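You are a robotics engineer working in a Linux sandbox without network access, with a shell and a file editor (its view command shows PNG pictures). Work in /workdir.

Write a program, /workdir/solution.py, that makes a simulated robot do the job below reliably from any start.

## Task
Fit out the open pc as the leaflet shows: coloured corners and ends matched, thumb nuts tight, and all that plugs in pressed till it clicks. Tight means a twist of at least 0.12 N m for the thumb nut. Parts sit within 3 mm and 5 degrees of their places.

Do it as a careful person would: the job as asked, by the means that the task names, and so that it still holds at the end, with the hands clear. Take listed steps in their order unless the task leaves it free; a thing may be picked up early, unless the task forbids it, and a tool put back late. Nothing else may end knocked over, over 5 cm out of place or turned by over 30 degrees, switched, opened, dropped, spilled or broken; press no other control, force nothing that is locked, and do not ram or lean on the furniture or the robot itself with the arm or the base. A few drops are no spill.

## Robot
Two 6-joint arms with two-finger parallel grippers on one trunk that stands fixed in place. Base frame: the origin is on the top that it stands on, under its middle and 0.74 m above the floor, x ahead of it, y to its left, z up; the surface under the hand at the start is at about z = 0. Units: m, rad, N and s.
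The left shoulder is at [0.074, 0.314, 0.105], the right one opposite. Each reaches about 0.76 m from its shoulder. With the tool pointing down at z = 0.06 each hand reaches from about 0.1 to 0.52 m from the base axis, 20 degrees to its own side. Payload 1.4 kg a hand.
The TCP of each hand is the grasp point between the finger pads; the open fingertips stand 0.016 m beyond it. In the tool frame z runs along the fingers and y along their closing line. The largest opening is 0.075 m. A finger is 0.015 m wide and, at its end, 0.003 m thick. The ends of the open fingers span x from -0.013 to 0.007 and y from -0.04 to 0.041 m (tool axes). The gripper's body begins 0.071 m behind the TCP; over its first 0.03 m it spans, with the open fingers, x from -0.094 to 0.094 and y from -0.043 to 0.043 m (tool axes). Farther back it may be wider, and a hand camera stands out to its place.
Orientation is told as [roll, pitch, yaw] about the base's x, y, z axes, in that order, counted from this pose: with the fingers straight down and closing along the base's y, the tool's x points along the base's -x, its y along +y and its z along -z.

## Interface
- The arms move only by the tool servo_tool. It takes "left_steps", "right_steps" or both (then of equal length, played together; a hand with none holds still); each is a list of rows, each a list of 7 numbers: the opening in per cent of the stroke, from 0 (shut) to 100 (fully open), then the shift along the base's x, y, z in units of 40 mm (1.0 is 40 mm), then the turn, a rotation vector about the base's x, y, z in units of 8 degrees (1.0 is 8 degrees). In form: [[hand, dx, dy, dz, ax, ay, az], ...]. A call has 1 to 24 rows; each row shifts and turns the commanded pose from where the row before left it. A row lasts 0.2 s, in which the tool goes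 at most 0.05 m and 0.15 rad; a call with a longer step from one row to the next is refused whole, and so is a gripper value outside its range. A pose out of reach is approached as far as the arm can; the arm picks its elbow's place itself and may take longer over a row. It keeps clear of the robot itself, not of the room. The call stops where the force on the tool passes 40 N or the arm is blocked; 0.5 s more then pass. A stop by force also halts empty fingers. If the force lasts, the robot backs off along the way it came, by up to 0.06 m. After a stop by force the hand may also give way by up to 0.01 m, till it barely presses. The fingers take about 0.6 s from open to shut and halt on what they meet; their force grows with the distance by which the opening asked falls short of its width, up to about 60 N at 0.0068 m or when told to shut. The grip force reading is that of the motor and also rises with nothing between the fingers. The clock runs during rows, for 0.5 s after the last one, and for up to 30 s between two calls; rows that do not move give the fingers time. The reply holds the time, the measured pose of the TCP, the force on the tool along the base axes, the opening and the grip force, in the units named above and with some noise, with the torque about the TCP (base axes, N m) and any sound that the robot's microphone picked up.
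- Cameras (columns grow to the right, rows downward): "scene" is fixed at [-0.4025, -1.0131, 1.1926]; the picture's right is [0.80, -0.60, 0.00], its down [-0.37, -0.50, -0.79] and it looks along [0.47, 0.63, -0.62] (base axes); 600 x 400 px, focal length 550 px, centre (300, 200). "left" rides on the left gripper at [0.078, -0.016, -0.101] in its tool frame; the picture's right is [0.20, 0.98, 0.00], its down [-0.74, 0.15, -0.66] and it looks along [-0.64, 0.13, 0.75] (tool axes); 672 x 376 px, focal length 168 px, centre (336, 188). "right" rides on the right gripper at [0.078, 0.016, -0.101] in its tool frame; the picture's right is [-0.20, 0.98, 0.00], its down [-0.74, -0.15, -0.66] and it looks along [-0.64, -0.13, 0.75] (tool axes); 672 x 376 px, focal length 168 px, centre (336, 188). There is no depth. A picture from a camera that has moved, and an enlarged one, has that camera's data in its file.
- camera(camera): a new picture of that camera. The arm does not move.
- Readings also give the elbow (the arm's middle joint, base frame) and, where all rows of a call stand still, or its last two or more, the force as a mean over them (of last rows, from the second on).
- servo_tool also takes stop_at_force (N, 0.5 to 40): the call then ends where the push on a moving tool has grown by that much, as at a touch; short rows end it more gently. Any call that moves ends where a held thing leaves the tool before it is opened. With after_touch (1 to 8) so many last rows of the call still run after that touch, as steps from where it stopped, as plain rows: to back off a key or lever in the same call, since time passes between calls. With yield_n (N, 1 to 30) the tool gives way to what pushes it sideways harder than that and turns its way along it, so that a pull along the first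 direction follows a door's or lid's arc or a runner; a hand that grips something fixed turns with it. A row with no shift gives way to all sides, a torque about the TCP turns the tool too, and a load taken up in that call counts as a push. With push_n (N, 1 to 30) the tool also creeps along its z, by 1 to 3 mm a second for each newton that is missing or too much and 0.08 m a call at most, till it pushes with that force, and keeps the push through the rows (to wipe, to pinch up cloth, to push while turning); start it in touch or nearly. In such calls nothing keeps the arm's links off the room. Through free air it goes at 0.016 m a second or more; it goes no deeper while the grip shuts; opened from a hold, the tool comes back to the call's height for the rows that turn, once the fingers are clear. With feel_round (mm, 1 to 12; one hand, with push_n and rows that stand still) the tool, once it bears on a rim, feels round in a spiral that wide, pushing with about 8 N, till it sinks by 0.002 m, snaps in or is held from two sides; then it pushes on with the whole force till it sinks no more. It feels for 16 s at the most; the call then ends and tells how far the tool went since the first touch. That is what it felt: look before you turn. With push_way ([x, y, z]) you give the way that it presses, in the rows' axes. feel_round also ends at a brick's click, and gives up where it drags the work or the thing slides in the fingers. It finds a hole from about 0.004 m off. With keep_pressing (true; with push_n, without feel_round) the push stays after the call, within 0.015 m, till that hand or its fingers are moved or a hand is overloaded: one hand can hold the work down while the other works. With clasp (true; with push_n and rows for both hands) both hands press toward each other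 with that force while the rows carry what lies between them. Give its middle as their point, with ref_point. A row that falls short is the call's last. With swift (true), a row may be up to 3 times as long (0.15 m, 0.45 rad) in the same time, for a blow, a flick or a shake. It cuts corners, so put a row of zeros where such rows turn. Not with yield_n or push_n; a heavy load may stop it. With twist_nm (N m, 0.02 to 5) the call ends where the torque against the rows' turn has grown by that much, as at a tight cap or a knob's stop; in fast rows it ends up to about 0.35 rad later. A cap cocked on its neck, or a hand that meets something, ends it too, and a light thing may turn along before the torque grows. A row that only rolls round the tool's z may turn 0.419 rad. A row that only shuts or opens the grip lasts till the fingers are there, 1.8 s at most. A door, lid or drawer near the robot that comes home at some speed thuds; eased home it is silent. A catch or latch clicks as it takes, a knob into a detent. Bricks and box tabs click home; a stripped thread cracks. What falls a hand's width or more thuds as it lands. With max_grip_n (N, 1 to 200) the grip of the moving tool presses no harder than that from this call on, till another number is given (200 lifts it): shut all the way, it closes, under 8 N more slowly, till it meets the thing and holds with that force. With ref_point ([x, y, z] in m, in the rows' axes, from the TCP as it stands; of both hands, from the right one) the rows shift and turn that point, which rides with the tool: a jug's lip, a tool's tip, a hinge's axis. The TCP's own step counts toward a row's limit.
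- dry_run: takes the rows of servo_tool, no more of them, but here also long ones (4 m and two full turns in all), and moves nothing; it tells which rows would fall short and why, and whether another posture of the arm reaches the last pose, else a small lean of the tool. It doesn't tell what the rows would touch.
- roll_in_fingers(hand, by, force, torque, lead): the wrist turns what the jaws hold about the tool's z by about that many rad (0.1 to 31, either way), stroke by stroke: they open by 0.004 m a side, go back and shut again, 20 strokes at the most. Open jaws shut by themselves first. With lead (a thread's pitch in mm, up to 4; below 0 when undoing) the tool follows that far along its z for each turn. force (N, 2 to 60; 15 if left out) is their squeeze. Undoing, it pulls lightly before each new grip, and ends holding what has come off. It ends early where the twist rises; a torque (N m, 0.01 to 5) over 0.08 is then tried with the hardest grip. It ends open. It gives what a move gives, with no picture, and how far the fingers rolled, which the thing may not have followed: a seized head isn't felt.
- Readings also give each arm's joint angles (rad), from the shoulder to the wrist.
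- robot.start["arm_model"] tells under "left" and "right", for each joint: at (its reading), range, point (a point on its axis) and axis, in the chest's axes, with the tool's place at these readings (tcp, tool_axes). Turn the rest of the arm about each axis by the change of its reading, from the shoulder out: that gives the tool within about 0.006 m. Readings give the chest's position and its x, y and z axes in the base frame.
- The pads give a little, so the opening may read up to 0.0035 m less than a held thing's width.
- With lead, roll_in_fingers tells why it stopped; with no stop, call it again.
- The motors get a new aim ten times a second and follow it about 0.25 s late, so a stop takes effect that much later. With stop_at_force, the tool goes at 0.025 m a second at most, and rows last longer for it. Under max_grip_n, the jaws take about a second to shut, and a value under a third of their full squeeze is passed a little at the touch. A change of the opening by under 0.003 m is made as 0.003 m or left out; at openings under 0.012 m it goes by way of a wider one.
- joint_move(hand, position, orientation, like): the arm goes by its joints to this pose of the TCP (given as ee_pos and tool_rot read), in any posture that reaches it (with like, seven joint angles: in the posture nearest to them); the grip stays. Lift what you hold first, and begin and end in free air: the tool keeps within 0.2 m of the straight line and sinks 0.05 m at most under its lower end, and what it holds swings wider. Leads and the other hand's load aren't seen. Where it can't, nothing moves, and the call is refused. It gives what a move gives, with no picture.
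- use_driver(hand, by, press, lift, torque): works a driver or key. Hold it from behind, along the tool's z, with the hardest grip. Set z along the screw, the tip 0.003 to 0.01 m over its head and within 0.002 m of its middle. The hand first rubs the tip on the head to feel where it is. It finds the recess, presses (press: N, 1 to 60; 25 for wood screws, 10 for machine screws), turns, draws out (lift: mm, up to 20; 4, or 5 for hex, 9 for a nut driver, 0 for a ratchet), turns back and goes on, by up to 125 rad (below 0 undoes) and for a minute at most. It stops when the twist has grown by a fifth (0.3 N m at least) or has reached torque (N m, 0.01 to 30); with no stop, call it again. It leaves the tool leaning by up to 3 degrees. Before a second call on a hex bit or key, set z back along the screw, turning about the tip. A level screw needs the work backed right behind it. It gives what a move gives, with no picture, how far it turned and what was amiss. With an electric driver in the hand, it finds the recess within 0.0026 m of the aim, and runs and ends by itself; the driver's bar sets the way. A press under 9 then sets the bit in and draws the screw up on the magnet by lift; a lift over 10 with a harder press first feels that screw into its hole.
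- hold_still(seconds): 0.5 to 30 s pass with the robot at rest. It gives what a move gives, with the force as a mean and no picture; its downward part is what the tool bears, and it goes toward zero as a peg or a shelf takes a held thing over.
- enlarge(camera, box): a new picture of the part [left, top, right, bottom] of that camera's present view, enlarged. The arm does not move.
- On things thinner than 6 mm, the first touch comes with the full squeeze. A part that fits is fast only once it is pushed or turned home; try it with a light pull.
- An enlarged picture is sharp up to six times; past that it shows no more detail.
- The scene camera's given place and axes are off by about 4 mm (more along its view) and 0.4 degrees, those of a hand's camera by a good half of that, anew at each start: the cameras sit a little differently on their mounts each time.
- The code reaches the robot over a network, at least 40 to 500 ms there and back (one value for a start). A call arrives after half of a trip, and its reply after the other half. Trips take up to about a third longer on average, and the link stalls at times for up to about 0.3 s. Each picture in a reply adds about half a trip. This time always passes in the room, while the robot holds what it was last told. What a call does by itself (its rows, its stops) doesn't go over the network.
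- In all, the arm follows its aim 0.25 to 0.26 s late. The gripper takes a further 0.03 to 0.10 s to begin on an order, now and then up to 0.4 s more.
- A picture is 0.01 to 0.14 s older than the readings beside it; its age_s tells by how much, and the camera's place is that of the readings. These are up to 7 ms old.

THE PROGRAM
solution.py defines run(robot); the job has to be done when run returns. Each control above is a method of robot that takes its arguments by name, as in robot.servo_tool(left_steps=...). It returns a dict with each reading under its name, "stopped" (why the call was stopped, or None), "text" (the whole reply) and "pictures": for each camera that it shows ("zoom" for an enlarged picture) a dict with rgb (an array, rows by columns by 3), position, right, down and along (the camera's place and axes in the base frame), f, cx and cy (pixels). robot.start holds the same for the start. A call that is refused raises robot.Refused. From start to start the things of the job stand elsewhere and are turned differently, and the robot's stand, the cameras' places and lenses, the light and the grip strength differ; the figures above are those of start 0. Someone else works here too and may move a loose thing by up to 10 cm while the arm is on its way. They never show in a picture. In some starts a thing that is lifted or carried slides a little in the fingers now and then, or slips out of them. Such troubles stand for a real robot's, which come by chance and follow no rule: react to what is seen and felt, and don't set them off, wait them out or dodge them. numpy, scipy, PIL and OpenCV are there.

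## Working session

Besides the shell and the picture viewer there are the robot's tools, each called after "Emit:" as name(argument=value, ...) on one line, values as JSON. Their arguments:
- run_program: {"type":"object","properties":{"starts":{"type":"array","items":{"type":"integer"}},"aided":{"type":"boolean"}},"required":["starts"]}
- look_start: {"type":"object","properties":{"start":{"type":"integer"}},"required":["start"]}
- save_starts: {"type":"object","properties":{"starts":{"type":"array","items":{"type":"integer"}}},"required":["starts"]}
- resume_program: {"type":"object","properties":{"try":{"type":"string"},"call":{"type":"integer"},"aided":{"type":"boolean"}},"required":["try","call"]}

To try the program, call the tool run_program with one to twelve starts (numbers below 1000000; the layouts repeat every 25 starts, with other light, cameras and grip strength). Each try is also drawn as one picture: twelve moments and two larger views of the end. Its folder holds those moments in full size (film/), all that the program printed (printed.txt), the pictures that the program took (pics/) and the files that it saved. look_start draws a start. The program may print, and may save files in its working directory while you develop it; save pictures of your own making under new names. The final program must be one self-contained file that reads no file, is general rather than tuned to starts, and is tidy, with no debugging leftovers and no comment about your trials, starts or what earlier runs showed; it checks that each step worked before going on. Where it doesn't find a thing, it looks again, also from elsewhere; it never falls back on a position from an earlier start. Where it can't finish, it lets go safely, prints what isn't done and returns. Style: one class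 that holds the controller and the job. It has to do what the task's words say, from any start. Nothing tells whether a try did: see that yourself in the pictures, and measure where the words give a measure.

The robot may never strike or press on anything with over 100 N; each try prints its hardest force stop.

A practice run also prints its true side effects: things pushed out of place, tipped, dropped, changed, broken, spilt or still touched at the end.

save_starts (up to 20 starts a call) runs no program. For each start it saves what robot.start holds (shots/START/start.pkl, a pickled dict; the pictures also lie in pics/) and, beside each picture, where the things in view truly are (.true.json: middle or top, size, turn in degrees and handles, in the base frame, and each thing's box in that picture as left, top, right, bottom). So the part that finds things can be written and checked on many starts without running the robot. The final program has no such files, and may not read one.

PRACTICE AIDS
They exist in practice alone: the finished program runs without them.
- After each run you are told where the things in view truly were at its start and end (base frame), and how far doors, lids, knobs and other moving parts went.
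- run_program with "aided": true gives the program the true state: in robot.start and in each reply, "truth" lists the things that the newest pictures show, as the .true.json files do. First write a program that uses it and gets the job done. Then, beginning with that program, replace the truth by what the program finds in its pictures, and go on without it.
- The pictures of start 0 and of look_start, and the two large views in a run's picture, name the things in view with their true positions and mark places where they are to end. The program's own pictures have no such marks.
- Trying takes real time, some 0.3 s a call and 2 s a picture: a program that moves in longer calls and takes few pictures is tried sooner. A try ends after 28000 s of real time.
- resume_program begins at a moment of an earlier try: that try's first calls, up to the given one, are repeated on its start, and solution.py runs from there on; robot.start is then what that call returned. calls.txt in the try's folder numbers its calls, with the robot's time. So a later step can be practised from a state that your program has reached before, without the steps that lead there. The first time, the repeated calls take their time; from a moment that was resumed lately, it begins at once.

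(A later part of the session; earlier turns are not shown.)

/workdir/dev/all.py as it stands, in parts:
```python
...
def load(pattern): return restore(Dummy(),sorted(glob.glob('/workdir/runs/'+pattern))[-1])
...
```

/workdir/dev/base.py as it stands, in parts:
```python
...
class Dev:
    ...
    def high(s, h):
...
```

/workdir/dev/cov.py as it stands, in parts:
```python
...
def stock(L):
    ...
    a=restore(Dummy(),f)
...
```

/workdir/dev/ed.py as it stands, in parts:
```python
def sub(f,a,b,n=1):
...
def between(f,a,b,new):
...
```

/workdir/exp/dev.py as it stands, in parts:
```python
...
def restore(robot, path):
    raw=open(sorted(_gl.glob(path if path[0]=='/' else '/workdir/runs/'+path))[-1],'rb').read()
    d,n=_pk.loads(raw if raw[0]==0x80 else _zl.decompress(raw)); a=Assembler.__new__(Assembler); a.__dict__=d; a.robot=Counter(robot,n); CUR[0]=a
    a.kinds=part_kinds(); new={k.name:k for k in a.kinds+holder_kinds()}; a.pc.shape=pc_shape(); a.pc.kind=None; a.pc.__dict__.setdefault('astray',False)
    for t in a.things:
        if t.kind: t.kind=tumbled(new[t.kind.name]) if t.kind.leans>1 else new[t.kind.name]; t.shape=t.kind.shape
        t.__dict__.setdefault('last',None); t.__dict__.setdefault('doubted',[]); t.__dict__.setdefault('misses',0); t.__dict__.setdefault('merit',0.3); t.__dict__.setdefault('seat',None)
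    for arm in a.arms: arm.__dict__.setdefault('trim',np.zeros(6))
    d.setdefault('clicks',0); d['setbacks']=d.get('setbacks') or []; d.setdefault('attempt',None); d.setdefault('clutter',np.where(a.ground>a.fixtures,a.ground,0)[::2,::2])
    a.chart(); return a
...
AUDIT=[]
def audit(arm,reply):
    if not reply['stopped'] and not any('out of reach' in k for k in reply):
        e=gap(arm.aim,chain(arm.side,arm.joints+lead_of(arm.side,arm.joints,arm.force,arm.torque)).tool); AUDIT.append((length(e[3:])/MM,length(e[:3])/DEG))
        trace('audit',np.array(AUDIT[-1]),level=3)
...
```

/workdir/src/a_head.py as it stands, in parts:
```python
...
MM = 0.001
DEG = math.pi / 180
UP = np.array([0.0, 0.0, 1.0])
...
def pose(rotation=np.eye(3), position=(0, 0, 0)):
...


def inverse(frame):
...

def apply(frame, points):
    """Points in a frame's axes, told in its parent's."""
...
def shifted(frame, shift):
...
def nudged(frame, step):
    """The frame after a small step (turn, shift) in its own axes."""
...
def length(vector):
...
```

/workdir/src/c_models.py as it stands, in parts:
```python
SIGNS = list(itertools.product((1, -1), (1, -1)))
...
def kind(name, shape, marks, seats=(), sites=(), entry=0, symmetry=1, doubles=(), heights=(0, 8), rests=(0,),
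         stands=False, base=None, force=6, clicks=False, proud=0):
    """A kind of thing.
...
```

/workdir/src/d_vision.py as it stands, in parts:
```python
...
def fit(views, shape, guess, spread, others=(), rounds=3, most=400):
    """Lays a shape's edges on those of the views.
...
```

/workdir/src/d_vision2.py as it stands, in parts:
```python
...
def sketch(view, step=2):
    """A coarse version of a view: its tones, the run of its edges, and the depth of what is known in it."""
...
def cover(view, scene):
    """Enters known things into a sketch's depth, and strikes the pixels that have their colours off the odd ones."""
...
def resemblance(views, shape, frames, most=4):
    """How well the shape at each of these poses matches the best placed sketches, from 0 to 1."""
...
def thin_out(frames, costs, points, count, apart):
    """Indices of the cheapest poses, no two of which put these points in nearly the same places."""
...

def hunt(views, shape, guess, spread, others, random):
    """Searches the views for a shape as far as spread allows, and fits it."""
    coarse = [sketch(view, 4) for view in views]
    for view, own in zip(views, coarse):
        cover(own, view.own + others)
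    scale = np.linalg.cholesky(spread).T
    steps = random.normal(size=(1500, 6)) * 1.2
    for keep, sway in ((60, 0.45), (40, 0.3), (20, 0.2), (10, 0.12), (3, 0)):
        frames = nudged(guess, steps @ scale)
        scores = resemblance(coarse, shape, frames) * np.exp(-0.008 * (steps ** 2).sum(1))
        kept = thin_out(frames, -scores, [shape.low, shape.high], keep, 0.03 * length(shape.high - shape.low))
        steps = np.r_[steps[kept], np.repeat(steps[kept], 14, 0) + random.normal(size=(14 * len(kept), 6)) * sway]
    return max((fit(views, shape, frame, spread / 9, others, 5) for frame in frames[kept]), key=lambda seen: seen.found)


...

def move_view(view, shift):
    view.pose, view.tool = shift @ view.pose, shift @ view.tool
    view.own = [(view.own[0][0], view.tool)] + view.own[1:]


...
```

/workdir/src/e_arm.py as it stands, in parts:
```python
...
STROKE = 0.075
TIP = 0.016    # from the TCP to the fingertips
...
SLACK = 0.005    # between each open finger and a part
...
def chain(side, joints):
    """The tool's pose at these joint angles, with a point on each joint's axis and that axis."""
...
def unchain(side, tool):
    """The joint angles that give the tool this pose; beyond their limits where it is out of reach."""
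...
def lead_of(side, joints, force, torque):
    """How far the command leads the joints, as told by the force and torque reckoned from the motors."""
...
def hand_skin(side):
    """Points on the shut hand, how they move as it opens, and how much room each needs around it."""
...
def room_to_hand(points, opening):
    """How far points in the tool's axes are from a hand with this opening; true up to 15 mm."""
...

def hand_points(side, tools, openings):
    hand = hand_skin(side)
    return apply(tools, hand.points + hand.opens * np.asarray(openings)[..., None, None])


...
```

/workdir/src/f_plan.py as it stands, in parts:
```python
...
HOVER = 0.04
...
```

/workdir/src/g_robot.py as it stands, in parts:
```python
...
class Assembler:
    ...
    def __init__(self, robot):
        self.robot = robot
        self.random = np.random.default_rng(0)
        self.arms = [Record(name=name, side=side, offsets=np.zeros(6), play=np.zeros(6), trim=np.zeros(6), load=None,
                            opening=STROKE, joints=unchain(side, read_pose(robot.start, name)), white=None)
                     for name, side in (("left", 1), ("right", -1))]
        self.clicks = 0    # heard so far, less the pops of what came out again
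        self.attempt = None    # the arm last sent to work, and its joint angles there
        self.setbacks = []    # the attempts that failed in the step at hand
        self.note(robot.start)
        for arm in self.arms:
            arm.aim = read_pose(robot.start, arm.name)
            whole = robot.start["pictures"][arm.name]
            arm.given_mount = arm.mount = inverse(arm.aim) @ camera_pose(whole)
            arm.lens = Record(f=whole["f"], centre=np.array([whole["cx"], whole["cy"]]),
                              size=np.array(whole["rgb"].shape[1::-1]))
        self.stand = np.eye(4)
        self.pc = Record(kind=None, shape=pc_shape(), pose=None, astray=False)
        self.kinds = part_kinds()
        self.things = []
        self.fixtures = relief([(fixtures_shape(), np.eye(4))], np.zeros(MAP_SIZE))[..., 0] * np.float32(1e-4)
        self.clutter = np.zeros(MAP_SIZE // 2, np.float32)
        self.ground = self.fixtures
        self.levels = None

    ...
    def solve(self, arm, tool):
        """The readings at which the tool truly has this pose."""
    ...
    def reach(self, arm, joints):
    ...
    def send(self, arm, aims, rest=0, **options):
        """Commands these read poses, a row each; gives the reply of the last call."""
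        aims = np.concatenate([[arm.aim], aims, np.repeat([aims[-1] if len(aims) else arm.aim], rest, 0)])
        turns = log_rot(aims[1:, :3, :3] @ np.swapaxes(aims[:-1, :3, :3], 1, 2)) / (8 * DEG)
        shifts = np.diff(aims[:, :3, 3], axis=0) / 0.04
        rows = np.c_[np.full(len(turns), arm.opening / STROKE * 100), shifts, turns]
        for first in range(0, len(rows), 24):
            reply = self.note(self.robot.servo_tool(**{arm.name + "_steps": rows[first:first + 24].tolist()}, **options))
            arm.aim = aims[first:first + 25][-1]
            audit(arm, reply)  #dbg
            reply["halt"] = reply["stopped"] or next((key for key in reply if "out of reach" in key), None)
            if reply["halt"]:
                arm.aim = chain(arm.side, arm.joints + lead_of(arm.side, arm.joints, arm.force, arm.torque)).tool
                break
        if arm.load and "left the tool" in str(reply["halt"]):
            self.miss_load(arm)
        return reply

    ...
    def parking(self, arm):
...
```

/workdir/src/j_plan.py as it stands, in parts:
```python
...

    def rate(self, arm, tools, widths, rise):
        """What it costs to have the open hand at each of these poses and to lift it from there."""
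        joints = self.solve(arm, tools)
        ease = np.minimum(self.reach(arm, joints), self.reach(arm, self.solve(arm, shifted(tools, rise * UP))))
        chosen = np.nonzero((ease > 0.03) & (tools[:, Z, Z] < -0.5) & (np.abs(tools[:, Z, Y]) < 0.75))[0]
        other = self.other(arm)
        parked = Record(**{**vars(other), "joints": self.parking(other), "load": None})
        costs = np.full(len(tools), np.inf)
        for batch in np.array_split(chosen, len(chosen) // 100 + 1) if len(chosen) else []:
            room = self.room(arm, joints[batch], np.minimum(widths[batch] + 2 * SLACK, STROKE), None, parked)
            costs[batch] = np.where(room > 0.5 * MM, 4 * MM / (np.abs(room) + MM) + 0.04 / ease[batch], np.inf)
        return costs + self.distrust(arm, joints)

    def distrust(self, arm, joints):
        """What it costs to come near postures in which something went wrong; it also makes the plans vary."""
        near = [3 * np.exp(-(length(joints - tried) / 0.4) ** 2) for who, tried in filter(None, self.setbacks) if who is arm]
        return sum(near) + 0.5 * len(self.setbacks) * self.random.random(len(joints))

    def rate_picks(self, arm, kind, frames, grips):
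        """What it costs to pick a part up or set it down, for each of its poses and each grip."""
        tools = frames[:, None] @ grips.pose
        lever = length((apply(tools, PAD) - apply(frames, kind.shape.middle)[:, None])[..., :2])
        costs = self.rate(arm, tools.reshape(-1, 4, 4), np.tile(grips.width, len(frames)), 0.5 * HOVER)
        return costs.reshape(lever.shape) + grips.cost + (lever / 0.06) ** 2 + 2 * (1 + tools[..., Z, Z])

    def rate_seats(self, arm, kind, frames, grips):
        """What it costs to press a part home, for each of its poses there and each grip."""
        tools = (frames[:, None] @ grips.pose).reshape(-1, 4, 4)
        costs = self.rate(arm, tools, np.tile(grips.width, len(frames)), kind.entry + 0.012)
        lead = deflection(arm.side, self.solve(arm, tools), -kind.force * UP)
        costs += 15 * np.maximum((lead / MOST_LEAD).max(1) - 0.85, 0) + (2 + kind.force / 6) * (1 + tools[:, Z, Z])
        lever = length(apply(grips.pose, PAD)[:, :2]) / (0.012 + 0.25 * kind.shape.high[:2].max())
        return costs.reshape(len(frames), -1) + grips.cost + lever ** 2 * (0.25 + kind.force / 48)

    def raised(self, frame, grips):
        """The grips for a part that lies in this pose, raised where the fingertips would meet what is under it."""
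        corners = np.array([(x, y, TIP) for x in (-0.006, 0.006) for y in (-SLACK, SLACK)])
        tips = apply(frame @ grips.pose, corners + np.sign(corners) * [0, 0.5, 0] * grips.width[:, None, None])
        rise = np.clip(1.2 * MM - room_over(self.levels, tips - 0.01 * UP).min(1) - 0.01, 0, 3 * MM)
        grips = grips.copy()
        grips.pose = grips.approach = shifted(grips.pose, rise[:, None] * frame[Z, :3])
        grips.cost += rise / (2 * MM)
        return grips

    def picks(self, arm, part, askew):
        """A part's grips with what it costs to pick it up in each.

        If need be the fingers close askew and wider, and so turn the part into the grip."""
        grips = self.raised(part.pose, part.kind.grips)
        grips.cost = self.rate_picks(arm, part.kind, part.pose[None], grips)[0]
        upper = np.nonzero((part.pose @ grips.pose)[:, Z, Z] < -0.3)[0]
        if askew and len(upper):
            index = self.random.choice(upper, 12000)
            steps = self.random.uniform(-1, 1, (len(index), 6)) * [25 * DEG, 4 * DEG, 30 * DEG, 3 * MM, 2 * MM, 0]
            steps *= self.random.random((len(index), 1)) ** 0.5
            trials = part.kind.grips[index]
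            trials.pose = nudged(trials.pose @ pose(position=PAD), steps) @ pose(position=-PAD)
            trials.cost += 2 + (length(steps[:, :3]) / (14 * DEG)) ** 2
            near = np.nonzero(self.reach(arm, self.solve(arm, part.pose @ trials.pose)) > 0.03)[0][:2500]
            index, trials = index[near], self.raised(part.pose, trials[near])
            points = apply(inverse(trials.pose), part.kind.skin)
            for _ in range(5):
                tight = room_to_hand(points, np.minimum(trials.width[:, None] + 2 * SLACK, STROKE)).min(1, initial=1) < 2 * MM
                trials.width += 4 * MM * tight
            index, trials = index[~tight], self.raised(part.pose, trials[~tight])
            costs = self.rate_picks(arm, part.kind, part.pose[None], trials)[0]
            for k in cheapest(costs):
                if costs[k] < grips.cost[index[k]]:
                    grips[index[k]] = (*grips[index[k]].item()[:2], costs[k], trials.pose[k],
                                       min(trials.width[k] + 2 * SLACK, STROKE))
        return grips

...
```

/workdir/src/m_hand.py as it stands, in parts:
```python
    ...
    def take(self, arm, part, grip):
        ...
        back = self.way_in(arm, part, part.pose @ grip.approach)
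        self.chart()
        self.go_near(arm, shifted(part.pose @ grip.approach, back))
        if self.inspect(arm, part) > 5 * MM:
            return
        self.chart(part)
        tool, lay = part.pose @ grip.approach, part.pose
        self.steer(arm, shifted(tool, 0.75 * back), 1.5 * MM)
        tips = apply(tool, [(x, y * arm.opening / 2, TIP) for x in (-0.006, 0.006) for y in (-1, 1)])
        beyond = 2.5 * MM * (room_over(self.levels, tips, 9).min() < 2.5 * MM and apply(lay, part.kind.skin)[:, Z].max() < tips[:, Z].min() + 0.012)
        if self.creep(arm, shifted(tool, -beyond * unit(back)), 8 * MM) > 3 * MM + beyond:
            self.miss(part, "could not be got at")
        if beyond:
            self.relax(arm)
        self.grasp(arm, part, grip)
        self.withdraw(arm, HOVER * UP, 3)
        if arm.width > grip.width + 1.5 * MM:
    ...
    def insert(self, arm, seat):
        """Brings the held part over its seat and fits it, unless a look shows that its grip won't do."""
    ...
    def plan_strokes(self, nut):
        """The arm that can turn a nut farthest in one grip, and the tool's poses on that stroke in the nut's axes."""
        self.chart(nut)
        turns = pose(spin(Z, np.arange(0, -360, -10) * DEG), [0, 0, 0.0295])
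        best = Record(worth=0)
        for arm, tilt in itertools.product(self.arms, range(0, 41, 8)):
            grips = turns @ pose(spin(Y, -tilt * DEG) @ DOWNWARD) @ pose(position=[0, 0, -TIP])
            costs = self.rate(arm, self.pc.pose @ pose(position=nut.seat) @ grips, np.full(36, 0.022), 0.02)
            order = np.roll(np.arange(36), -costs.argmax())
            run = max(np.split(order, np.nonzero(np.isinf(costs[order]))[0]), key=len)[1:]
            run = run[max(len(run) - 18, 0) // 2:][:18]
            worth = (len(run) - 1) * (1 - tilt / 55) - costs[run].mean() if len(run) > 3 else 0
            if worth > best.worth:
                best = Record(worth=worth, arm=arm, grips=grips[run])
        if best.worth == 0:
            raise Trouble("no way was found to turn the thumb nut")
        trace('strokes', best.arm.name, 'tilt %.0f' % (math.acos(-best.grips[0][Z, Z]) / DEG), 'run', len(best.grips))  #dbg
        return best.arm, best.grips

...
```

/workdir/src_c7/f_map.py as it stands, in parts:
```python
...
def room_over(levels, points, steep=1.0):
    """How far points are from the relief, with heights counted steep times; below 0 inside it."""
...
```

```bash
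cd /workdir && ls runs | tail -30 | tr '\n' ' '; ls runs/038_start0 | head -30 | tr '\n' ' '; head -c 900 runs/038_start0/calls.txt; echo; cat dev/lg.sh dev/sec.sh dev/cov.sh dev/ed.py dev/all.py; ls dev
```

```text
036_start2 037_start3 037_start4 037_start5 038_start0 038_start1 038_start10 038_start11 038_start2 038_start3 038_start4 038_start5 038_start6 038_start7 038_start8 038_start9 x_start10 x_start11 x_start12 x_start13 x_start14 x_start15 x_start16 x_start17 x_start18 x_start19 x_start2 x_start3 x_start7 x_start9 calls.txt film film.png log.txt pics printed.txt solution.py state_0056_after_0_0.pkl state_0106_after_1_0.pkl state_0276_after_2_0.pkl v0013_inspect0.jpg v0029_load0.jpg v0034_base0.jpg v0035_base0.jpg v0035_load0.jpg v0035_load1.jpg v0037_base0.jpg v0038_base0.jpg v0038_load0.jpg v0038_load1.jpg v0049_base0.jpg v0050_base0.jpg v0050_load0.jpg v0050_load1.jpg v0055_base0.jpg v0056_base0.jpg v0056_seated0.jpg v0056_seated1.jpg v0063_inspect0.jpg v0071_load0.jpg 1 4.8 s servo_tool
2 5.7 s joint_move
3 7.5 s hold_still
4 7.7 s camera
5 9.9 s servo_tool
6 10.9 s joint_move
7 12.6 s hold_still
8 12.9 s camera
9 15.3 s servo_tool
10 16.4 s servo_tool
11 20.1 s servo_tool
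12 22.2 s servo_tool
13 22.5 s enlarge
14 25.0 s servo_tool
15 27.1 s servo_tool
16 29.3 s servo_tool
17 31.5 s servo_tool
18 33.6 s servo_tool
19 35.8 s servo_tool
20 37.9 s servo_tool
21 40.1 s servo_tool
22 42.2 s servo_tool
23 44.4 s servo_tool
24 46.5 s servo_tool
25 48.7 s servo_tool
26 50.9 s servo_tool
27 52.5 s servo_tool
28 54.9 s servo_tool
29 55.1 s enlarge
30 58.2 s servo_tool
31 60.4 s servo_tool
32 62.6 s servo_tool
33 67.5 s servo_tool
34 67.7 s enlarge
35 68.2 s enlarge
36 70.8 s servo_tool
37 71.1 s enlarge
38 71.5 s enlarge
39 74.2 s servo_tool
40 76.3 s servo_tool
41 78.5 s servo_tool
42 80.6 s servo_tool
43 82.8 s servo_tool
44 85.0 s servo_tool
45 87.1 s servo_
#!/bin/sh
# summary of troubles in runs
for d in /workdir/runs/$1*; do echo "--- $(basename $d)"; grep -E "^==|Trying|FAILED|HEARD|While|Error" $d/log.txt | sed 's/Trying again: //; s/^== /\n/' | cut -c1-${2:-90} | uniq -c | awk '{c=$1; $1=""; printf "%s%s", $0, (c>1? " x" c ";":";")} END{print ""}' | sed 's/; *;/\n/g' | grep ";.*[a-z]" ; done
#!/bin/sh
awk -v a="== $2" '/^==/{p=index($0,a)==1} p' /workdir/runs/$1/log.txt
cd /workdir; export OMP_NUM_THREADS=1 OPENBLAS_NUM_THREADS=1
python3 dev/${1:-cov}.py ${2:-0 1 2 3 4 5 6 7 8 9} > /tmp/c1.txt 2>&1 &  python3 dev/${1:-cov}.py ${3:-10 11 12 13 14 15 16 17 18 19} > /tmp/c2.txt 2>&1; wait; cat /tmp/c1.txt /tmp/c2.txt
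def sub(f,a,b,n=1):
    f='/workdir/src/'+f if '/' not in f else f
    s=open(f).read(); assert s.count(a)>=1,(f,a); open(f,'w').write(s.replace(a,b) if n==0 else s.replace(a,b,n))
def between(f,a,b,new):
    f='/workdir/src/'+f if '/' not in f else f
    s=open(f).read(); i=s.index(a); j=s.index(b,i+1) if b else len(s); open(f,'w').write(s[:i]+new+s[j:])
import glob,sys,pickle,json,os,time
exec(compile(''.join(open(f).read() for f in sorted(glob.glob('/workdir/src/*.py')))+open('/workdir/exp/dev.py').read(),'/tmp/all.py','exec'))
open('/tmp/all.py','w').write(''.join(open(f).read() for f in sorted(glob.glob('/workdir/src/*.py')))+open('/workdir/exp/dev.py').read())
class Dummy: start=None; Refused=Exception
def load(pattern): return restore(Dummy(),sorted(glob.glob('/workdir/runs/'+pattern))[-1])
def draw(view,scene,most=3000,im=None,gamma=0.7,spacing=3,col=(255,0,255)):
    im=(255*(view.rgb/255.)**gamma).astype(np.uint8) if im is None else im
    for p in outline(view,[(s,inverse(view.pose)@f) for s,f in scene],most,spacing).pixels: im[int(p[1]),int(p[0])]=col
    return im
def grid(ims,cols=3,name='/tmp/b.png',sc=1):
    ims=list(ims)
    while len(ims)%cols: ims.append(0*ims[0])
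    im=np.vstack([np.hstack(ims[i:i+cols]) for i in range(0,len(ims),cols)])
    cv2.imwrite(name,(im if sc==1 else cv2.resize(im,None,fx=sc,fy=sc,interpolation=cv2.INTER_AREA))[...,::-1])
def truth(start):
    T=[]
    for f in glob.glob(f'/workdir/shots/{start%25}/pics/*.true.json'):
        T+=[t for t in json.load(open(f))['things'] if not any(u['name']==t['name'] and u['centre']==t['centre'] for u in T)]
    return T
def check(a,start):
    T=truth(start); out=[]; P=[t for t in a.things if t.kind and t.pose is not None]
    A=[];B=[]
    for t in P:
        c=[u['centre'] for u in T if u['name'].endswith(t.kind.name)]; m=apply(t.pose,t.shape.middle)
        if c and length(np.array(c)-m).min()<.05: A.append(m); B.append(c[length(np.array(c)-m).argmin()])
    A=np.array(A);B=np.array(B); s=least_squares(lambda x:(apply(pose(spin(Z,x[0]),[x[1],x[2],0]),A)-B).ravel(),[0,0,0],loss='soft_l1',f_scale=.003).x; W=pose(spin(Z,s[0]),[s[1],s[2],0])
    for t in a.things:
        if not t.kind: out.append('leaf%s'%np.round((inverse(a.pc.pose)@t.pose)[:2,3]*1e3)); continue
        if t.pose is None: out.append(t.kind.name[:4]+' NONE'); continue
        c=[u['centre'] for u in T if u['name'].endswith(t.kind.name)]; m=apply(W@t.pose,t.shape.middle); e=length(np.array(c)-m).min()*1e3 if c else 999
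        if 'holder' in t.kind.name: out.append('%s %d'%(t.kind.name[:4],math.atan2(t.pose[1,0],t.pose[0,0])/DEG)); continue
        if e>7 or t.seen.merit<.15: out.append('%s %.2f %s'%(t.kind.name[:4],t.seen.merit,'%.0f'%e if e<30 else np.round(m*1e3)))
    print(start,' | '.join(out))
def shots(run,lo=0,hi=1e9,name=None):
    f=open(sorted(glob.glob('/workdir/runs/'+run))[-1]+'/views.pk','rb')
    while True:
        try: d=pickle.load(f)
        except EOFError: return
        if d['n']>hi: return
        if d['n']>=lo and (name is None or d['name']==name): yield d
_ST={}
def unshot(run,d):
    """views, shape name, frame and others of a kept shot"""
    if run not in _ST: _ST[run]=load(run+'/state_*stock.pkl')
    a=CUR[0]=_ST[run]
    for arm,s in zip(a.arms,d['arms']): arm.__dict__.update(s)
    S={'pc':a.pc.shape,'leaflet':leaflet_shape(),**{k.name:k.shape for k in a.kinds+_HK}}
    V=[]
    for v in d['views']:
        v=Record(**v); v.arm=a.arms[v.arm=='right']; v.rgb=cv2.imdecode(v.rgb,1); v.own=a.robot_scene(v.arm,v.tool); V.append(v)
    if len(V)>1: V[1].own[1]=(V[1].own[1][0],V[0].tool)
    return V,[(S[n],f) for n,f in d['others'] if n in S]
_HK=holder_kinds()
all.py
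ba.py
base.py
cov.py
cov.sh
det.py
ed.py
ff.py
fr.py
fr2.py
kin1.py
kin2.py
kin3.py
kin4.py
kin5.py
kin6.py
lg.sh
lib.py
mont.py
mp.py
paint.py
pc_cams.pkl
pc_cams2.pkl
pf.py
pf2.py
pf3.py
pick.py
refit.py
reg.py
sec.sh
sh.py
st.py
starts.json
sv.py
t.py
tab.py
views.py
why.py
```

```bash
cd /workdir && cat dev/cov.py dev/why.py 2>/dev/null | head -70; dev/sec.sh runs/038_start0 2.0 | cut -c1-170 | tail -42
```

```text
exec(open('/workdir/dev/all.py').read())
def stock(L):
    f=[g for r in ('034','033','032') for g in glob.glob('/workdir/runs/%s_start%d/state_*stock.pkl'%(r,L))][0]
    a=restore(Dummy(),f)
    for t in a.things:
        if t.kind and t.pose is not None: t.pose=bedded(t.kind,t.pose)
    return a
def simulate(L,verbose=False):
    """plans every part in order, putting each in its seat afterwards"""
    global LEVEL
    a=stock(L); out=[]; LEVEL=1 if verbose else 0
    for k in a.kinds:
        for seat in k.seats:
            loose=[t for t in a.things if t.kind and t.kind.name==k.name and t.seat is None and t.pose is not None]
            if not loose: out.append('%s MISSING'%k.name[:7]); continue
            part,plan=min(((p,a.plan(p,seat)) for p in loose),key=lambda x:x[1].cost)
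            m=apply(part.pose,part.shape.middle)*1e3
            if plan.cost>12.5: out.append('%s(%d,%d) %s'%(k.name[:7],m[0],m[1],'INF' if plan.cost>99 else '%.0f%s'%(plan.cost,plan.then.func.__name__[0]+('' if np.allclose(plan.grip.pose,plan.grip.approach) else ' askew%d'%(length(gap(plan.grip.pose,plan.grip.approach)[:3])/DEG)))))
            part.pose=a.seat_poses(k,seat)[0]; part.seat=seat
    return out
if __name__=='__main__':
    for L in map(int,sys.argv[1:]):
        t=time.time(); print(L,' | '.join(simulate(L)),'t%.0f'%(time.time()-t),flush=True)
__name__='x'
exec(open('/workdir/dev/cov.py').read())
def why(a,p):
    out=[]
    for arm in a.arms:
        a.chart(p); tools=p.pose@a.raised(p.pose,p.kind.grips).pose; w=p.kind.grips.width
        j=a.solve(arm,tools); e=np.minimum(a.reach(arm,j),a.reach(arm,a.solve(arm,shifted(tools,.5*HOVER*UP))))
        ok=(e>0.03)&(tools[:,Z,Z]<-.5)&(np.abs(tools[:,Z,Y])<.75); r=[ok.sum()]
        if ok.any():
            for lv in (relief([],0*a.ground),relief([],a.fixtures),relief(a.scene([p]),a.fixtures),relief(a.scene([p]),a.ground)):
                a.levels=lv; room=a.room(arm,j[ok],w[ok]+2*SLACK); r.append('%d/%.1f'%((room>.5*MM).sum(),room.max()*1e3))
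        out.append(' '.join(map(str,r)))
    return ' || '.join(out)
for L in map(int,sys.argv[1:]):
    a=stock(L); LEVEL=0
    for k in a.kinds:
        for p in [t for t in a.things if t.kind and t.kind.name==k.name and t.pose is not None]:
            a.chart(p)
            if not any(np.isfinite(a.rate_picks(arm,k,p.pose[None],a.raised(p.pose,k.grips))).any() for arm in a.arms):
                print(L,k.name[:9],np.round(apply(p.pose,p.shape.middle)*1e3),why(a,p),flush=True)
        for p in [t for t in a.things if t.kind and t.kind.name==k.name]: p.pose=Noneawk: fatal: cannot open file `/workdir/runs/runs/038_start0/log.txt' for reading: No such file or directory
```

```bash
cd /workdir && cp -r src src_c8 && python3 - <<'EOF'
import sys; sys.path.insert(0,'dev')
from ed import *
# 1: shut fingers
between('j_plan.py','    def rate(self','    def distrust','''    def rate(self, arm, tools, widths, openings, rise):
        """What it costs to have the hand at each of these poses, to work its fingers there and to lift it from there."""
        joints = self.solve(arm, tools)
        ease = np.minimum(self.reach(arm, joints), self.reach(arm, self.solve(arm, shifted(tools, rise * UP))))
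        chosen = np.nonzero((ease > 0.03) & (tools[:, Z, Z] < -0.5) & (np.abs(tools[:, Z, Y]) < 0.75))[0]
        other, hand = self.other(arm), hand_skin(arm.side)
        parked = Record(**{**vars(other), "joints": self.parking(other), "load": None})
        costs, ends = np.full(len(tools), np.inf), hand.points[:, Z] > 0
        for batch in np.array_split(chosen, len(chosen) // 100 + 1) if len(chosen) else []:
            across = np.linspace(widths[batch], openings[batch], 4, endpoint=False)[..., None, None]
            tips = apply(tools[batch], hand.points[ends] + hand.opens[ends] * across)
            room = np.minimum(self.room(arm, joints[batch], openings[batch], None, parked),
                              room_over(self.levels, tips, 2.5).min((0, 2)) + 0.5 * MM)
            costs[batch] = np.where(room > 0.5 * MM, 4 * MM / (np.abs(room) + MM) + 0.04 / ease[batch], np.inf)
        return costs + self.distrust(arm, joints)

''')
sub('j_plan.py','costs = self.rate(arm, tools.reshape(-1, 4, 4), np.tile(grips.width, len(frames)), 0.5 * HOVER)','costs = self.rate(arm, tools.reshape(-1, 4, 4), *np.tile([grips.width, grips.opening], len(frames)), 0.5 * HOVER)')
sub('j_plan.py','costs = self.rate(arm, tools, np.tile(grips.width, len(frames)), kind.entry + 0.012)','costs = self.rate(arm, tools, *np.tile([grips.width, grips.opening], len(frames)), kind.entry + 0.012)')
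sub('j_plan.py','''                tight = room_to_hand(points, np.minimum(trials.width[:, None] + 2 * SLACK, STROKE)).min(1, initial=1) < 2 * MM
                trials.width += 4 * MM * tight''','''                tight = room_to_hand(points, trials.opening[:, None]).min(1, initial=1) < 2 * MM
                trials.opening = np.minimum(trials.opening + 4 * MM * tight, STROKE)''')
sub('j_plan.py','''                    grips[index[k]] = (*grips[index[k]].item()[:2], costs[k], trials.pose[k],
                                       min(trials.width[k] + 2 * SLACK, STROKE))''','''                    grips[index[k]] = (*grips[index[k]].item()[:2], costs[k], trials.pose[k], trials.opening[k])''')
sub('j_plan.py','''        corners = np.array([(x, y, TIP) for x in (-0.006, 0.006) for y in (-SLACK, SLACK)])
        tips = apply(frame @ grips.pose, corners + np.sign(corners) * [0, 0.5, 0] * grips.width[:, None, None])''','''        tips = apply(frame @ grips.pose, fingertips(grips.opening))''')
sub('e_arm.py','def hand_points(','''def fingertips(openings):
    """The corners of the fingertips in the tool's axes."""
    return np.array(SIGNS) @ np.eye(3)[:2] * np.stack(np.broadcast_arrays(0.006, np.divide(openings, 2), 0), -1)[..., None, :] + TIP * UP


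def hand_points(''')
sub('m_hand.py','np.full(36, 0.022), 0.02)','np.full(36, 0.016), np.full(36, 0.033), 0.02)')
sub('m_hand.py','tips = apply(tool, [(x, y * arm.opening / 2, TIP) for x in (-0.006, 0.006) for y in (-1, 1)])','tips = apply(tool, fingertips(arm.opening))')
# 2: home_in
between('d_vision2.py','def hunt(','def move_view','''def hunt(sketches, shape, guess, spread, random):
    """The poses, as far from a guess as spread allows, at which the sketches best show a shape."""
    scale = np.linalg.cholesky(spread).T
    steps = random.normal(size=(1500, 6)) * 1.2
    for keep, sway in ((60, 0.45), (40, 0.3), (20, 0.2), (10, 0.12), (3, 0)):
        frames = nudged(guess, steps @ scale)
        scores = resemblance(sketches, shape, frames) * np.exp(-0.008 * (steps ** 2).sum(1))
        kept = thin_out(frames, -scores, [shape.low, shape.high], keep, 0.03 * length(shape.high - shape.low))
        steps = np.r_[steps[kept], np.repeat(steps[kept], 14, 0) + random.normal(size=(14 * len(kept), 6)) * sway]
    return frames[kept]


def home_in(views, shape, guess, spread, others, random, enough=0.45, wider=1, clearly=1.1):
    """Fits a shape to the views; where its edges are not found at once, searches for a clearly better pose."""
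    fits = [fit(views, shape, guess, spread, others, 5)]
    if fits[0].found >= enough:
        return fits[0]
    coarse, spread = [sketch(view, 4) for view in views], spread * wider ** 2
    for view, own in zip(views, coarse):
        cover(own, view.own + others)
    fits += [fit(views, shape, frame, spread / 9, others, 5) for frame in hunt(coarse, shape, guess, spread, random)]
    looks = resemblance(coarse, shape, np.array([seen.pose for seen in fits]))
    merits = np.sqrt(np.maximum(looks, 0) + 0.02) * [seen.found for seen in fits]
    merits[0] *= clearly
    return fits[merits.argmax()]


''')
# 6: bias
sub('g_robot.py','''            audit(arm, reply)  #dbg
            reply["halt"] = reply["stopped"] or next((key for key in reply if "out of reach" in key), None)
            if reply["halt"]:
                arm.aim = chain(arm.side, arm.joints + lead_of(arm.side, arm.joints, arm.force, arm.torque)).tool
                break
''','''            audit(arm, reply)  #dbg
            reply["halt"] = reply["stopped"] or next((key for key in reply if "out of reach" in key), None)
            felt = arm.joints + lead_of(arm.side, arm.joints, arm.force, arm.torque)
            if reply["halt"]:
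                arm.aim = chain(arm.side, felt + arm.droop).tool
                break
            arm.droop = unchain(arm.side, arm.aim) - felt
''')
sub('g_robot.py','''trim=np.zeros(6), load=None,
                            opening=STROKE,''','''trim=np.zeros(6),
                            droop=np.zeros(6), load=None, opening=STROKE,''')
sub('/workdir/exp/dev.py',"for arm in a.arms: arm.__dict__.setdefault('trim',np.zeros(6))","for arm in a.arms: arm.__dict__.setdefault('trim',np.zeros(6)); arm.__dict__.setdefault('droop',np.zeros(6))")
sub('/workdir/exp/dev.py',"arm.joints+lead_of(arm.side,arm.joints,arm.force,arm.torque)).tool); AUDIT","arm.joints+arm.droop+lead_of(arm.side,arm.joints,arm.force,arm.torque)).tool); _pk.dump((CUR[0].robot.n,arm.side,unchain(arm.side,arm.aim),arm.joints,arm.force,arm.torque,arm.load and arm.load.part.kind.name),open('raw.pk','ab')); AUDIT")
EOF
cat src/g_robot.py | sed -n 14,20p; dev/cov.sh cov; cat dev/mp.py | head -20
```

```text
        self.arms = [Record(name=name, side=side, offsets=np.zeros(6), play=np.zeros(6), trim=np.zeros(6),
                            droop=np.zeros(6), load=None, opening=STROKE, joints=unchain(side, read_pose(robot.start, name)), white=None)
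                     for name, side in (("left", 1), ("right", -1))]
        self.clicks = 0    # heard so far, less the pops of what came out again
        self.attempt = None    # the arm last sent to work, and its joint angles there
        self.setbacks = []    # the attempts that failed in the step at hand
        self.note(robot.start)
0  t7
1 thumb n(168,-269) 13h askew17 t12
2 graphic(515,143) INF t7
3 process(662,574) INF t7
4  t5
5 process(257,-153) INF t9
6  t5
7  t6
8  t4
9  t6
10 memory (189,474) INF | network(422,456) 14h askew6 t10
11 thumb n(663,105) INF t10
12 memory (243,435) INF t8
13 process(541,222) 13h | graphic(682,-404) INF t6
14 memory (209,713) INF | graphic(492,493) 14h askew6 t17
15 thumb n MISSING t7
16 process(275,174) INF | memory (289,652) INF t12
17 process(246,-361) INF | thumb n(173,66) INF t12
18 thumb n(132,323) 20h askew29 | thumb n(342,-99) INF t15
19 thumb n MISSING t4
__name__='x'
exec(open('/workdir/dev/cov.py').read())
def crop(a,xy,half=110,sc=3):
    im=relief(a.scene(),a.ground)[...,0]/1e4; im=cv2.applyColorMap(np.uint8(np.clip(np.sqrt(im/.1),0,1)*255),cv2.COLORMAP_TURBO)[...,::-1]
    c=((np.array(xy)*MM-MAP_LOW)/CELL).astype(int); h=half//2
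    im=np.pad(im,((h,h),(h,h),(0,0)))[c[0]:c[0]+2*h,c[1]:c[1]+2*h][::-1,::-1]
    return cv2.resize(im,None,fx=sc,fy=sc,interpolation=0)
ims=[]
for s in sys.argv[1:]:
    L,x,y=map(int,s.split(',')); im=crop(stock(L),(x,y)); cv2.putText(im,s,(4,16),0,.55,(255,255,255),1); ims.append(im)
grid(ims,4)
```

```bash
cd /workdir && sed -i "s#glob.glob('/workdir/src/\*.py')#glob.glob(os.environ.get('SRC','/workdir/src')+'/*.py')#g" dev/all.py && SRC=/workdir/src_c8 dev/cov.sh cov "3 5 10 11 12" "13 14 16 17 18"; dev/cov.sh why "3 5 10 11 12" "13 14 16 17 18"; python3 dev/mp.py 2,515,143 3,662,574 5,257,-153 10,189,474 11,663,105 12,243,435 13,682,-404 14,209,713 16,275,174 16,289,652 17,173,66 18,342,-99
```

```text
3 process(662,574) INF t9
5  t7
10 network(422,456) 14h askew5 t6
11 thumb n(663,105) INF t9
12  t5
13 graphic(682,-404) INF t7
14 graphic(492,493) 15h askew10 t8
16  t7
17 thumb n(173,66) 16h askew17 t11
18 thumb n(132,323) 21h askew29 t10
3 processor [663. 575.  28.] 0 || 0
3 power sup [ 614. -149.   28.] 0 || 0
5 thumb nut [ 193. -246.    7.] 78 8/4.6 8/4.6 0/-3.2 0/-3.2 || 242 10/7.6 10/7.6 0/0.1 0/0.1
10 memory mo [190. 474.  29.] 75 65/57.0 65/57.0 64/3.0 63/3.0 || 0
10 memory mo [189. 477.  29.] 73 64/57.0 62/57.0 60/3.0 59/3.0 || 0
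10 network c [422. 456.  29.] 0 || 0
11 thumb nut [ 54. 171.   7.] 212 0/0.3 0/0.3 0/0.3 0/0.3 || 196 4/2.7 0/-1.7 0/-1.7 0/-1.7
11 thumb nut [663. 105.   7.] 26 2/3.7 2/3.7 0/-40.3 0/-40.3 || 4 0/-4.3 0/-4.3 0/-34.5 0/-34.5
12 memory mo [243. 436.  29.] 95 91/57.0 91/57.0 75/3.0 75/3.0 || 0
12 memory mo [243. 436.  29.] 95 91/57.0 91/57.0 74/3.0 74/3.0 || 0
13 graphics  [ 682. -404.   31.] 0 || 1 0/-11.2 0/-11.2 0/-218.1 0/-218.1
14 thumb nut [152. 239.  12.] 250 52/11.1 52/11.1 30/1.4 30/1.4 || 78 22/29.4 18/20.7 0/0.3 0/0.3
14 thumb nut [150. 226.  15.] 254 70/15.8 64/15.8 2/1.0 2/1.0 || 84 28/33.2 26/29.0 2/2.7 2/2.7
14 memory mo [210. 713.  29.] 41 36/57.0 36/57.0 35/3.0 35/3.0 || 0
14 memory mo [208. 712.  29.] 41 36/57.0 36/57.0 36/3.0 36/3.0 || 0
14 graphics  [492. 493.   9.] 72 60/24.5 60/24.5 0/-0.8 0/-0.8 || 0
16 memory mo [290. 652.  29.] 45 40/57.0 40/57.0 34/5.0 34/5.0 || 0
16 memory mo [289. 652.  29.] 40 40/57.0 40/57.0 34/5.0 34/5.0 || 0
16 power sup [651.  67.  28.] 0 || 2 0/-21.2 0/-21.2 0/-51.1 0/-51.1
17 thumb nut [174.  67.   7.] 236 102/18.3 88/18.3 0/-2.4 0/-2.4 || 114 28/18.3 22/18.3 0/-8.3 0/-8.3
17 small hea [ 611. -396.   10.] 0 || 54 30/21.0 30/21.0 0/-7.4 0/-7.4
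18 thumb nut [ 343. -100.    7.] 176 54/10.8 54/10.8 42/3.0 42/3.0 || 124 42/10.8 42/10.8 32/3.0 22/3.0
18 thumb nut [132. 324.   7.] 248 0/-1.7 0/-1.7 0/-1.7 0/-1.7 || 34 0/-38.8 0/-38.8 0/-56.8 0/-56.8
18 thumb nut [ 340. -101.    7.] 174 54/10.8 54/10.8 54/3.0 54/3.0 || 126 44/10.8 44/10.8 44/3.0 32/3.0
```

View /tmp/b.png

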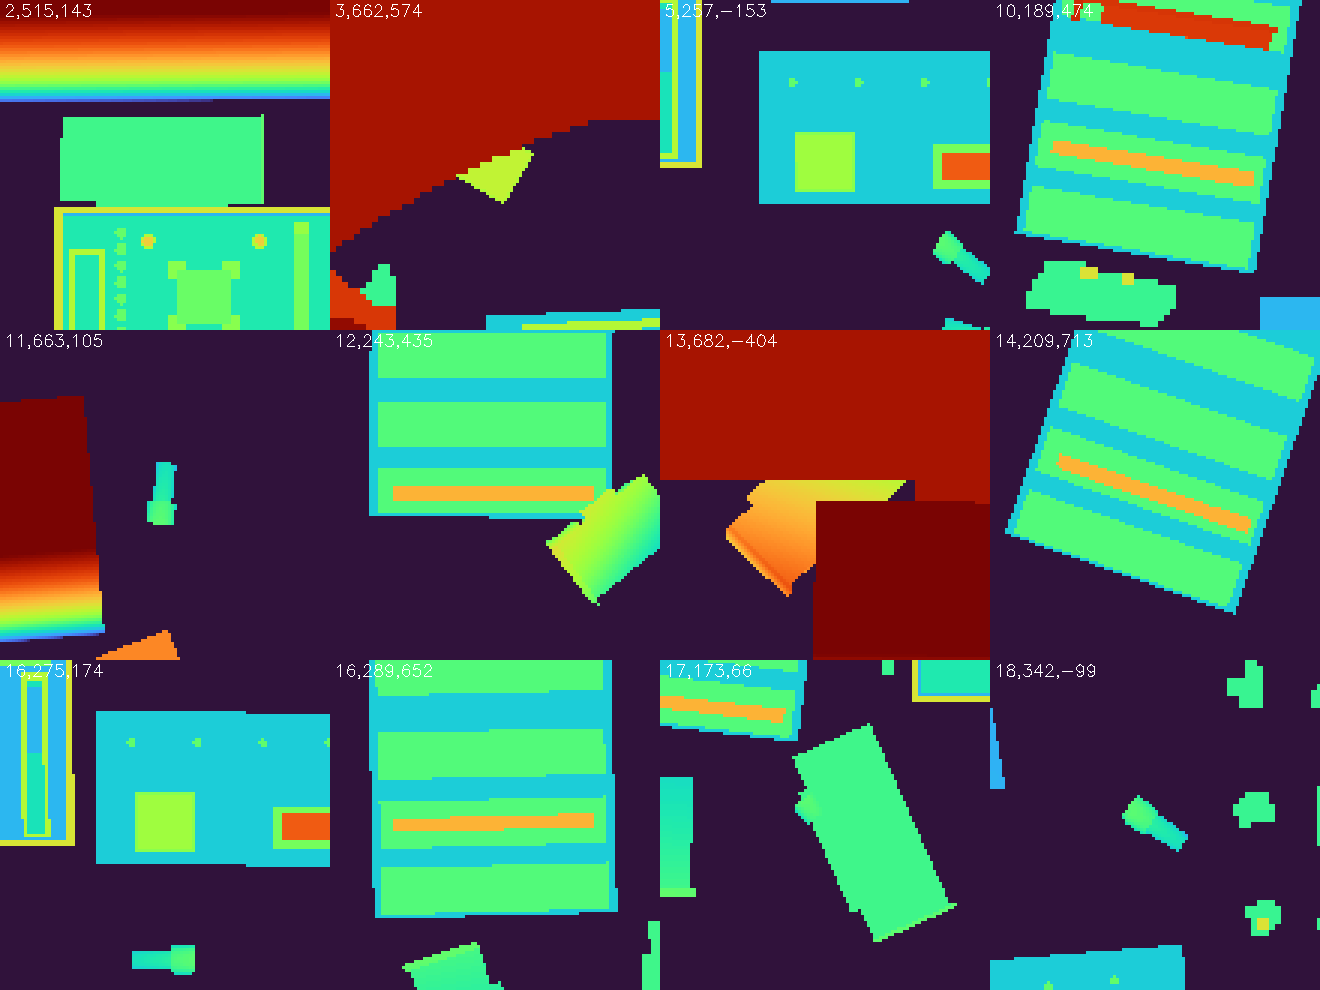

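```bash
cd /workdir && python3 - <<'EOF'
import sys; sys.path.insert(0,'dev')
from ed import *
sub('j_plan.py','np.linspace(widths[batch], openings[batch], 4, endpoint=False)','np.linspace(widths[batch] + 4 * MM, openings[batch], 4, endpoint=False)')
EOF
cat dev/st.py; ls -la runs/x_start10 runs/033_start10 | head -30; ls runs/032_start0 | grep -v jpg | head -20
```

```text
exec(open('/workdir/dev/all.py').read())
def stockviews(L):
    d=[g for r in ('034','033') for g in glob.glob('/workdir/runs/%s_start%d'%(r,L))][0]
    a=restore(Dummy(),d+'/state_*stock.pkl'); V=[]
    for v in pickle.load(open(d+'/stockviews.pk','rb')):
        v=Record(**v); v.arm=a.arms[v.arm=='right']; v.rgb=cv2.imdecode(v.rgb,1)
        v.own=[(s,f) for (s,_),f in zip(a.robot_scene(v.arm,v.tool),v.own)]; V.append(v)
    return a,V
def verdict(a,L):
    T=truth(L); out=[]; P=[t for t in a.things if t.kind and t.pose is not None]; used=set()
    mid=lambda t: apply(t.pose,[0,0,.005] if t.kind.proud else t.shape.middle)
    A=[];B=[]
    for t in P:
        c=np.array([u['centre'] for u in T if u['name'].endswith(t.kind.name)])
        if len(c) and len(t.kind.seats)==1 and length(c-mid(t)).min()<.06: A.append(mid(t)); B.append(c[length(c-mid(t)).argmin()])
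    A=np.array(A);B=np.array(B); s=least_squares(lambda x:(apply(pose(spin(Z,x[0]),[x[1],x[2],0]),A)-B).ravel(),[0,0,0],loss='soft_l1',f_scale=.003).x; W=pose(spin(Z,s[0]),[s[1],s[2],0])
    mid=lambda t: apply(W@t.pose,[0,0,.005] if t.kind.proud else t.shape.middle)
    for t in a.things:
        if t.kind and not len(t.kind.seats) and t.pose is not None: out.append('%s %d'%(t.kind.name[:3],math.atan2(t.pose[1,0],t.pose[0,0])/DEG)); continue
        if not t.kind: continue
        if t.pose is None: out.append(t.kind.name[:5]+' NONE'); continue
        c=[(length((np.array(u['centre'])-mid(t))[:2]),i) for i,u in enumerate(T) if u['name'].endswith(t.kind.name.replace(' holder',' foam holder')) and i not in used]
        e,i=min(c+[(9,-1)])
        if e<.022: used.add(i)
        if (e>.022 and len([u for u in T if u['name'].endswith(t.kind.name)])>=len(t.kind.seats)) or t.seen.merit<.2: out.append('%s %.2f %s'%(t.kind.name[:5],t.seen.merit,'ok' if e<.022 else '?%s'%np.round(mid(t)*1e3)))
    names=tuple(k.name for k in a.kinds)
    return ' | '.join(out+['MISS %s %s'%(u['name'],np.array(u['centre'])*1e3) for i,u in enumerate(T) if u['name'].endswith(names) and i not in used])
if __name__=='__main__':
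  for L in map(int,sys.argv[1:]):
    a,V=stockviews(L); t=time.time(); a.clutter*=0; a.read_stock(V); print(L,verdict(a,L),'t%.0f'%(time.time()-t),flush=True)
    a.robot=Record(n=0); os.makedirs('/workdir/runs/x_start%d'%L,exist_ok=True); os.chdir('/workdir/runs/x_start%d'%L); save(a,'stock')
runs/033_start10:
total 4772
drwxr-xr-x   4 agent agent    4096 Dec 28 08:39 .
drwxr-xr-x 107 agent agent    4096 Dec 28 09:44 ..
-rw-r--r--   1 agent agent    2324 Jan  1  1970 calls.txt
drwxr-xr-x   2 agent agent    4096 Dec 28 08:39 film
-rw-r--r--   1 agent agent 1811855 Jan  1  1970 film.png
-rw-r--r--   1 agent agent      61 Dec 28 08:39 log.txt
-rw-r--r--   1 agent agent   26571 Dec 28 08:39 map.png
drwxr-xr-x   2 agent agent    4096 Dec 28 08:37 pics
-rw-r--r--   1 agent agent      61 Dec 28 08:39 printed.txt
-rw-r--r--   1 agent agent  132163 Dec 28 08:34 solution.py
-rw-r--r--   1 agent agent  262241 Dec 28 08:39 state_0117_stock.pkl
-rw-r--r--   1 agent agent 2610307 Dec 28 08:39 stockviews.pk

runs/x_start10:
total 604
drwxr-xr-x   2 agent agent   4096 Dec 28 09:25 .
drwxr-xr-x 107 agent agent   4096 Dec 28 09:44 ..
-rw-r--r--   1 agent agent 606794 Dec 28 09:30 state_0000_stock.pkl
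calls.txt
film
film.png
log.txt
map.png
pics
printed.txt
solution.py
state_0118_stock.pkl
state_0167_after_0_0.pkl
state_0184_trouble.pkl
state_0188_trouble.pkl
state_0274_after_1_0.pkl
state_0546_after_2_0.pkl
state_0793_after_2_1.pkl
state_1010_after_2_2.pkl
state_1023_trouble.pkl
state_1237_after_2_3.pkl
state_1247_trouble.pkl
state_1261_trouble.pkl
```

```bash
cd /workdir && python3 - <<'EOF'
import sys; sys.path.insert(0,'dev')
from ed import *
sub('/workdir/dev/cov.py',"f=[g for r in ('034','033','032') for g in glob.glob('/workdir/runs/%s_start%d/state_*stock.pkl'%(r,L))][0]","f=sorted(glob.glob('/workdir/runs/*_start%d/state_*stock.pkl'%L))[-1]")
EOF
dev/cov.sh cov; cat > /tmp/h.py <<'EOF'
__name__='x'
exec(open('/workdir/dev/cov.py').read())
for L in range(20):
    a=stock(L); H={t.kind.name:t for t in a.things if t.kind and not len(t.kind.seats)}; out=[]
    for t in a.things:
        if t.kind and t.pose is not None and len(t.kind.seats):
            for n,h in H.items():
                r=inverse(h.pose)@t.pose; m=apply(r,t.shape.middle)
                if (np.abs(m[:2])<h.shape.high[:2]).all(): out.append('%s%s %d,%d/%d'%(t.kind.name[:4],n[0].upper(),m[0]*1e3,m[1]*1e3,math.atan2(r[1,0],r[0,0])/DEG))
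    print(L,' '.join(sorted(out)))
EOF
python3 /tmp/h.py
```

```text
0  t7
1  t12
2 graphic(516,142) 18h askew6 t7
3  t7
4  t5
5  t7
6  t5
7 graphic(449,266) 13h askew6 t6
8  t4
9  t5
10 network(426,466) 15h askew5 t8
11 thumb n(663,104) INF t10
12  t5
13 process MISSING | graphic(512,141) 19h askew31 t6
14 thumb n(140,283) 20h askew29 | graphic(492,493) 14h askew10 t13
15  t7
16 thumb n(21,135) 13h askew5 t13
17 thumb n(165,-427) 13h askew24 | disk dr(488,132) 13h t9
18 thumb n(133,322) INF | network(663,175) INF t11
19 thumb n MISSING t4
0 caseP 50,-26/-179 diskS 119,2/-89 diskS 70,0/-89 grapS 22,1/0 memoS -117,0/-89 memoS -73,0/-89 procP -55,-23/90
1 caseP 49,-26/0 diskS 120,0/-89 diskS 73,0/-89 grapS 24,1/0 memoS -117,0/-89 memoS -74,-2/-89 procP -56,-21/90 thumP -46,41/-5
2 caseP 51,-24/0 diskS 115,1/-89 diskS 69,1/-89 memoS -117,0/-90 memoS -75,0/-89 procP -55,-20/90
3 caseP 49,-25/-179 diskS 117,0/-89 diskS 68,0/-90 memoS -118,0/-89 memoS -74,0/-89 procP -54,-23/88
4 caseP 49,-26/179 diskS 118,0/-90 diskS 71,0/-89 grapS 21,0/0 memoS -117,0/-90 memoS -73,-1/-90 procP -56,-22/90
5 caseP 50,-25/0 diskS 117,1/-90 diskS 71,1/-90 memoS -117,1/-89 memoS -72,1/-89 procP -57,-22/90
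6 caseP 50,-25/-179 diskS 115,0/-89 diskS 71,0/-89 memoS -117,0/-89 memoS -73,0/-90 procP -56,-21/91
7 caseP 49,-26/0 diskS 116,-2/-90 diskS 67,-2/-90 memoS -117,1/-89 memoS -76,-2/-89 procP -56,-22/90
8 caseP 50,-24/0 diskS 119,-1/-90 diskS 71,0/-89 memoS -114,-1/-90 memoS -74,0/-90 procP -57,-21/89
9 caseP 48,-25/179 diskS 118,0/-90 diskS 70,0/-90 memoS -117,0/-89 memoS -73,-1/-89 procP -56,-23/91
10 caseP 47,-27/0 diskS -117,1/89 diskS -71,1/89 grapS -23,0/179 memoS 117,1/90 memoS 72,2/90 procP -59,-24/90
11 caseP 51,-24/-179 diskS 116,1/-89 diskS 69,0/-90 memoS -118,0/-89 memoS -73,1/-89 procP -55,-23/90
12 caseP 48,-27/0 diskS -48,0/90 diskS -94,-1/90 grapS -4,-73/-91 memoS 96,0/90 procP -56,-22/90
13 caseP 49,-26/0 diskS 116,0/-90 diskS 70,0/-90 memoS -117,0/-89 memoS -73,0/-89 thumP -5,-24/129 thumP -73,20/12
14 caseP 49,-27/179 diskS 114,0/-89 diskS 66,1/-89 memoS -120,-3/-89 memoS -77,-2/-89 procP -53,-22/90
15 caseP 49,-25/-179 diskS -116,0/90 diskS -70,0/89 memoS 118,0/89 memoS 74,0/89 procP -55,-23/90
16 caseP 50,-25/0 diskS -121,-2/89 diskS -70,0/90 memoS 118,-4/89 memoS 73,0/89 procP -56,-22/90
17 caseP 50,-25/179 diskS 118,0/-90 diskS 68,0/-90 memoS -119,-2/-89 memoS -74,-1/-90 procP -54,-23/95
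18 caseP 47,-31/179 diskS -116,1/89 diskS -69,0/90 memoS 118,0/89 memoS 74,0/89 procP -53,-19/84
19 caseP 50,-29/179 diskS 113,0/-90 diskS 66,0/-89 grapS 16,0/1 memoS -118,-2/-89 memoS -76,-3/-89 thumP -67,41/-88
```

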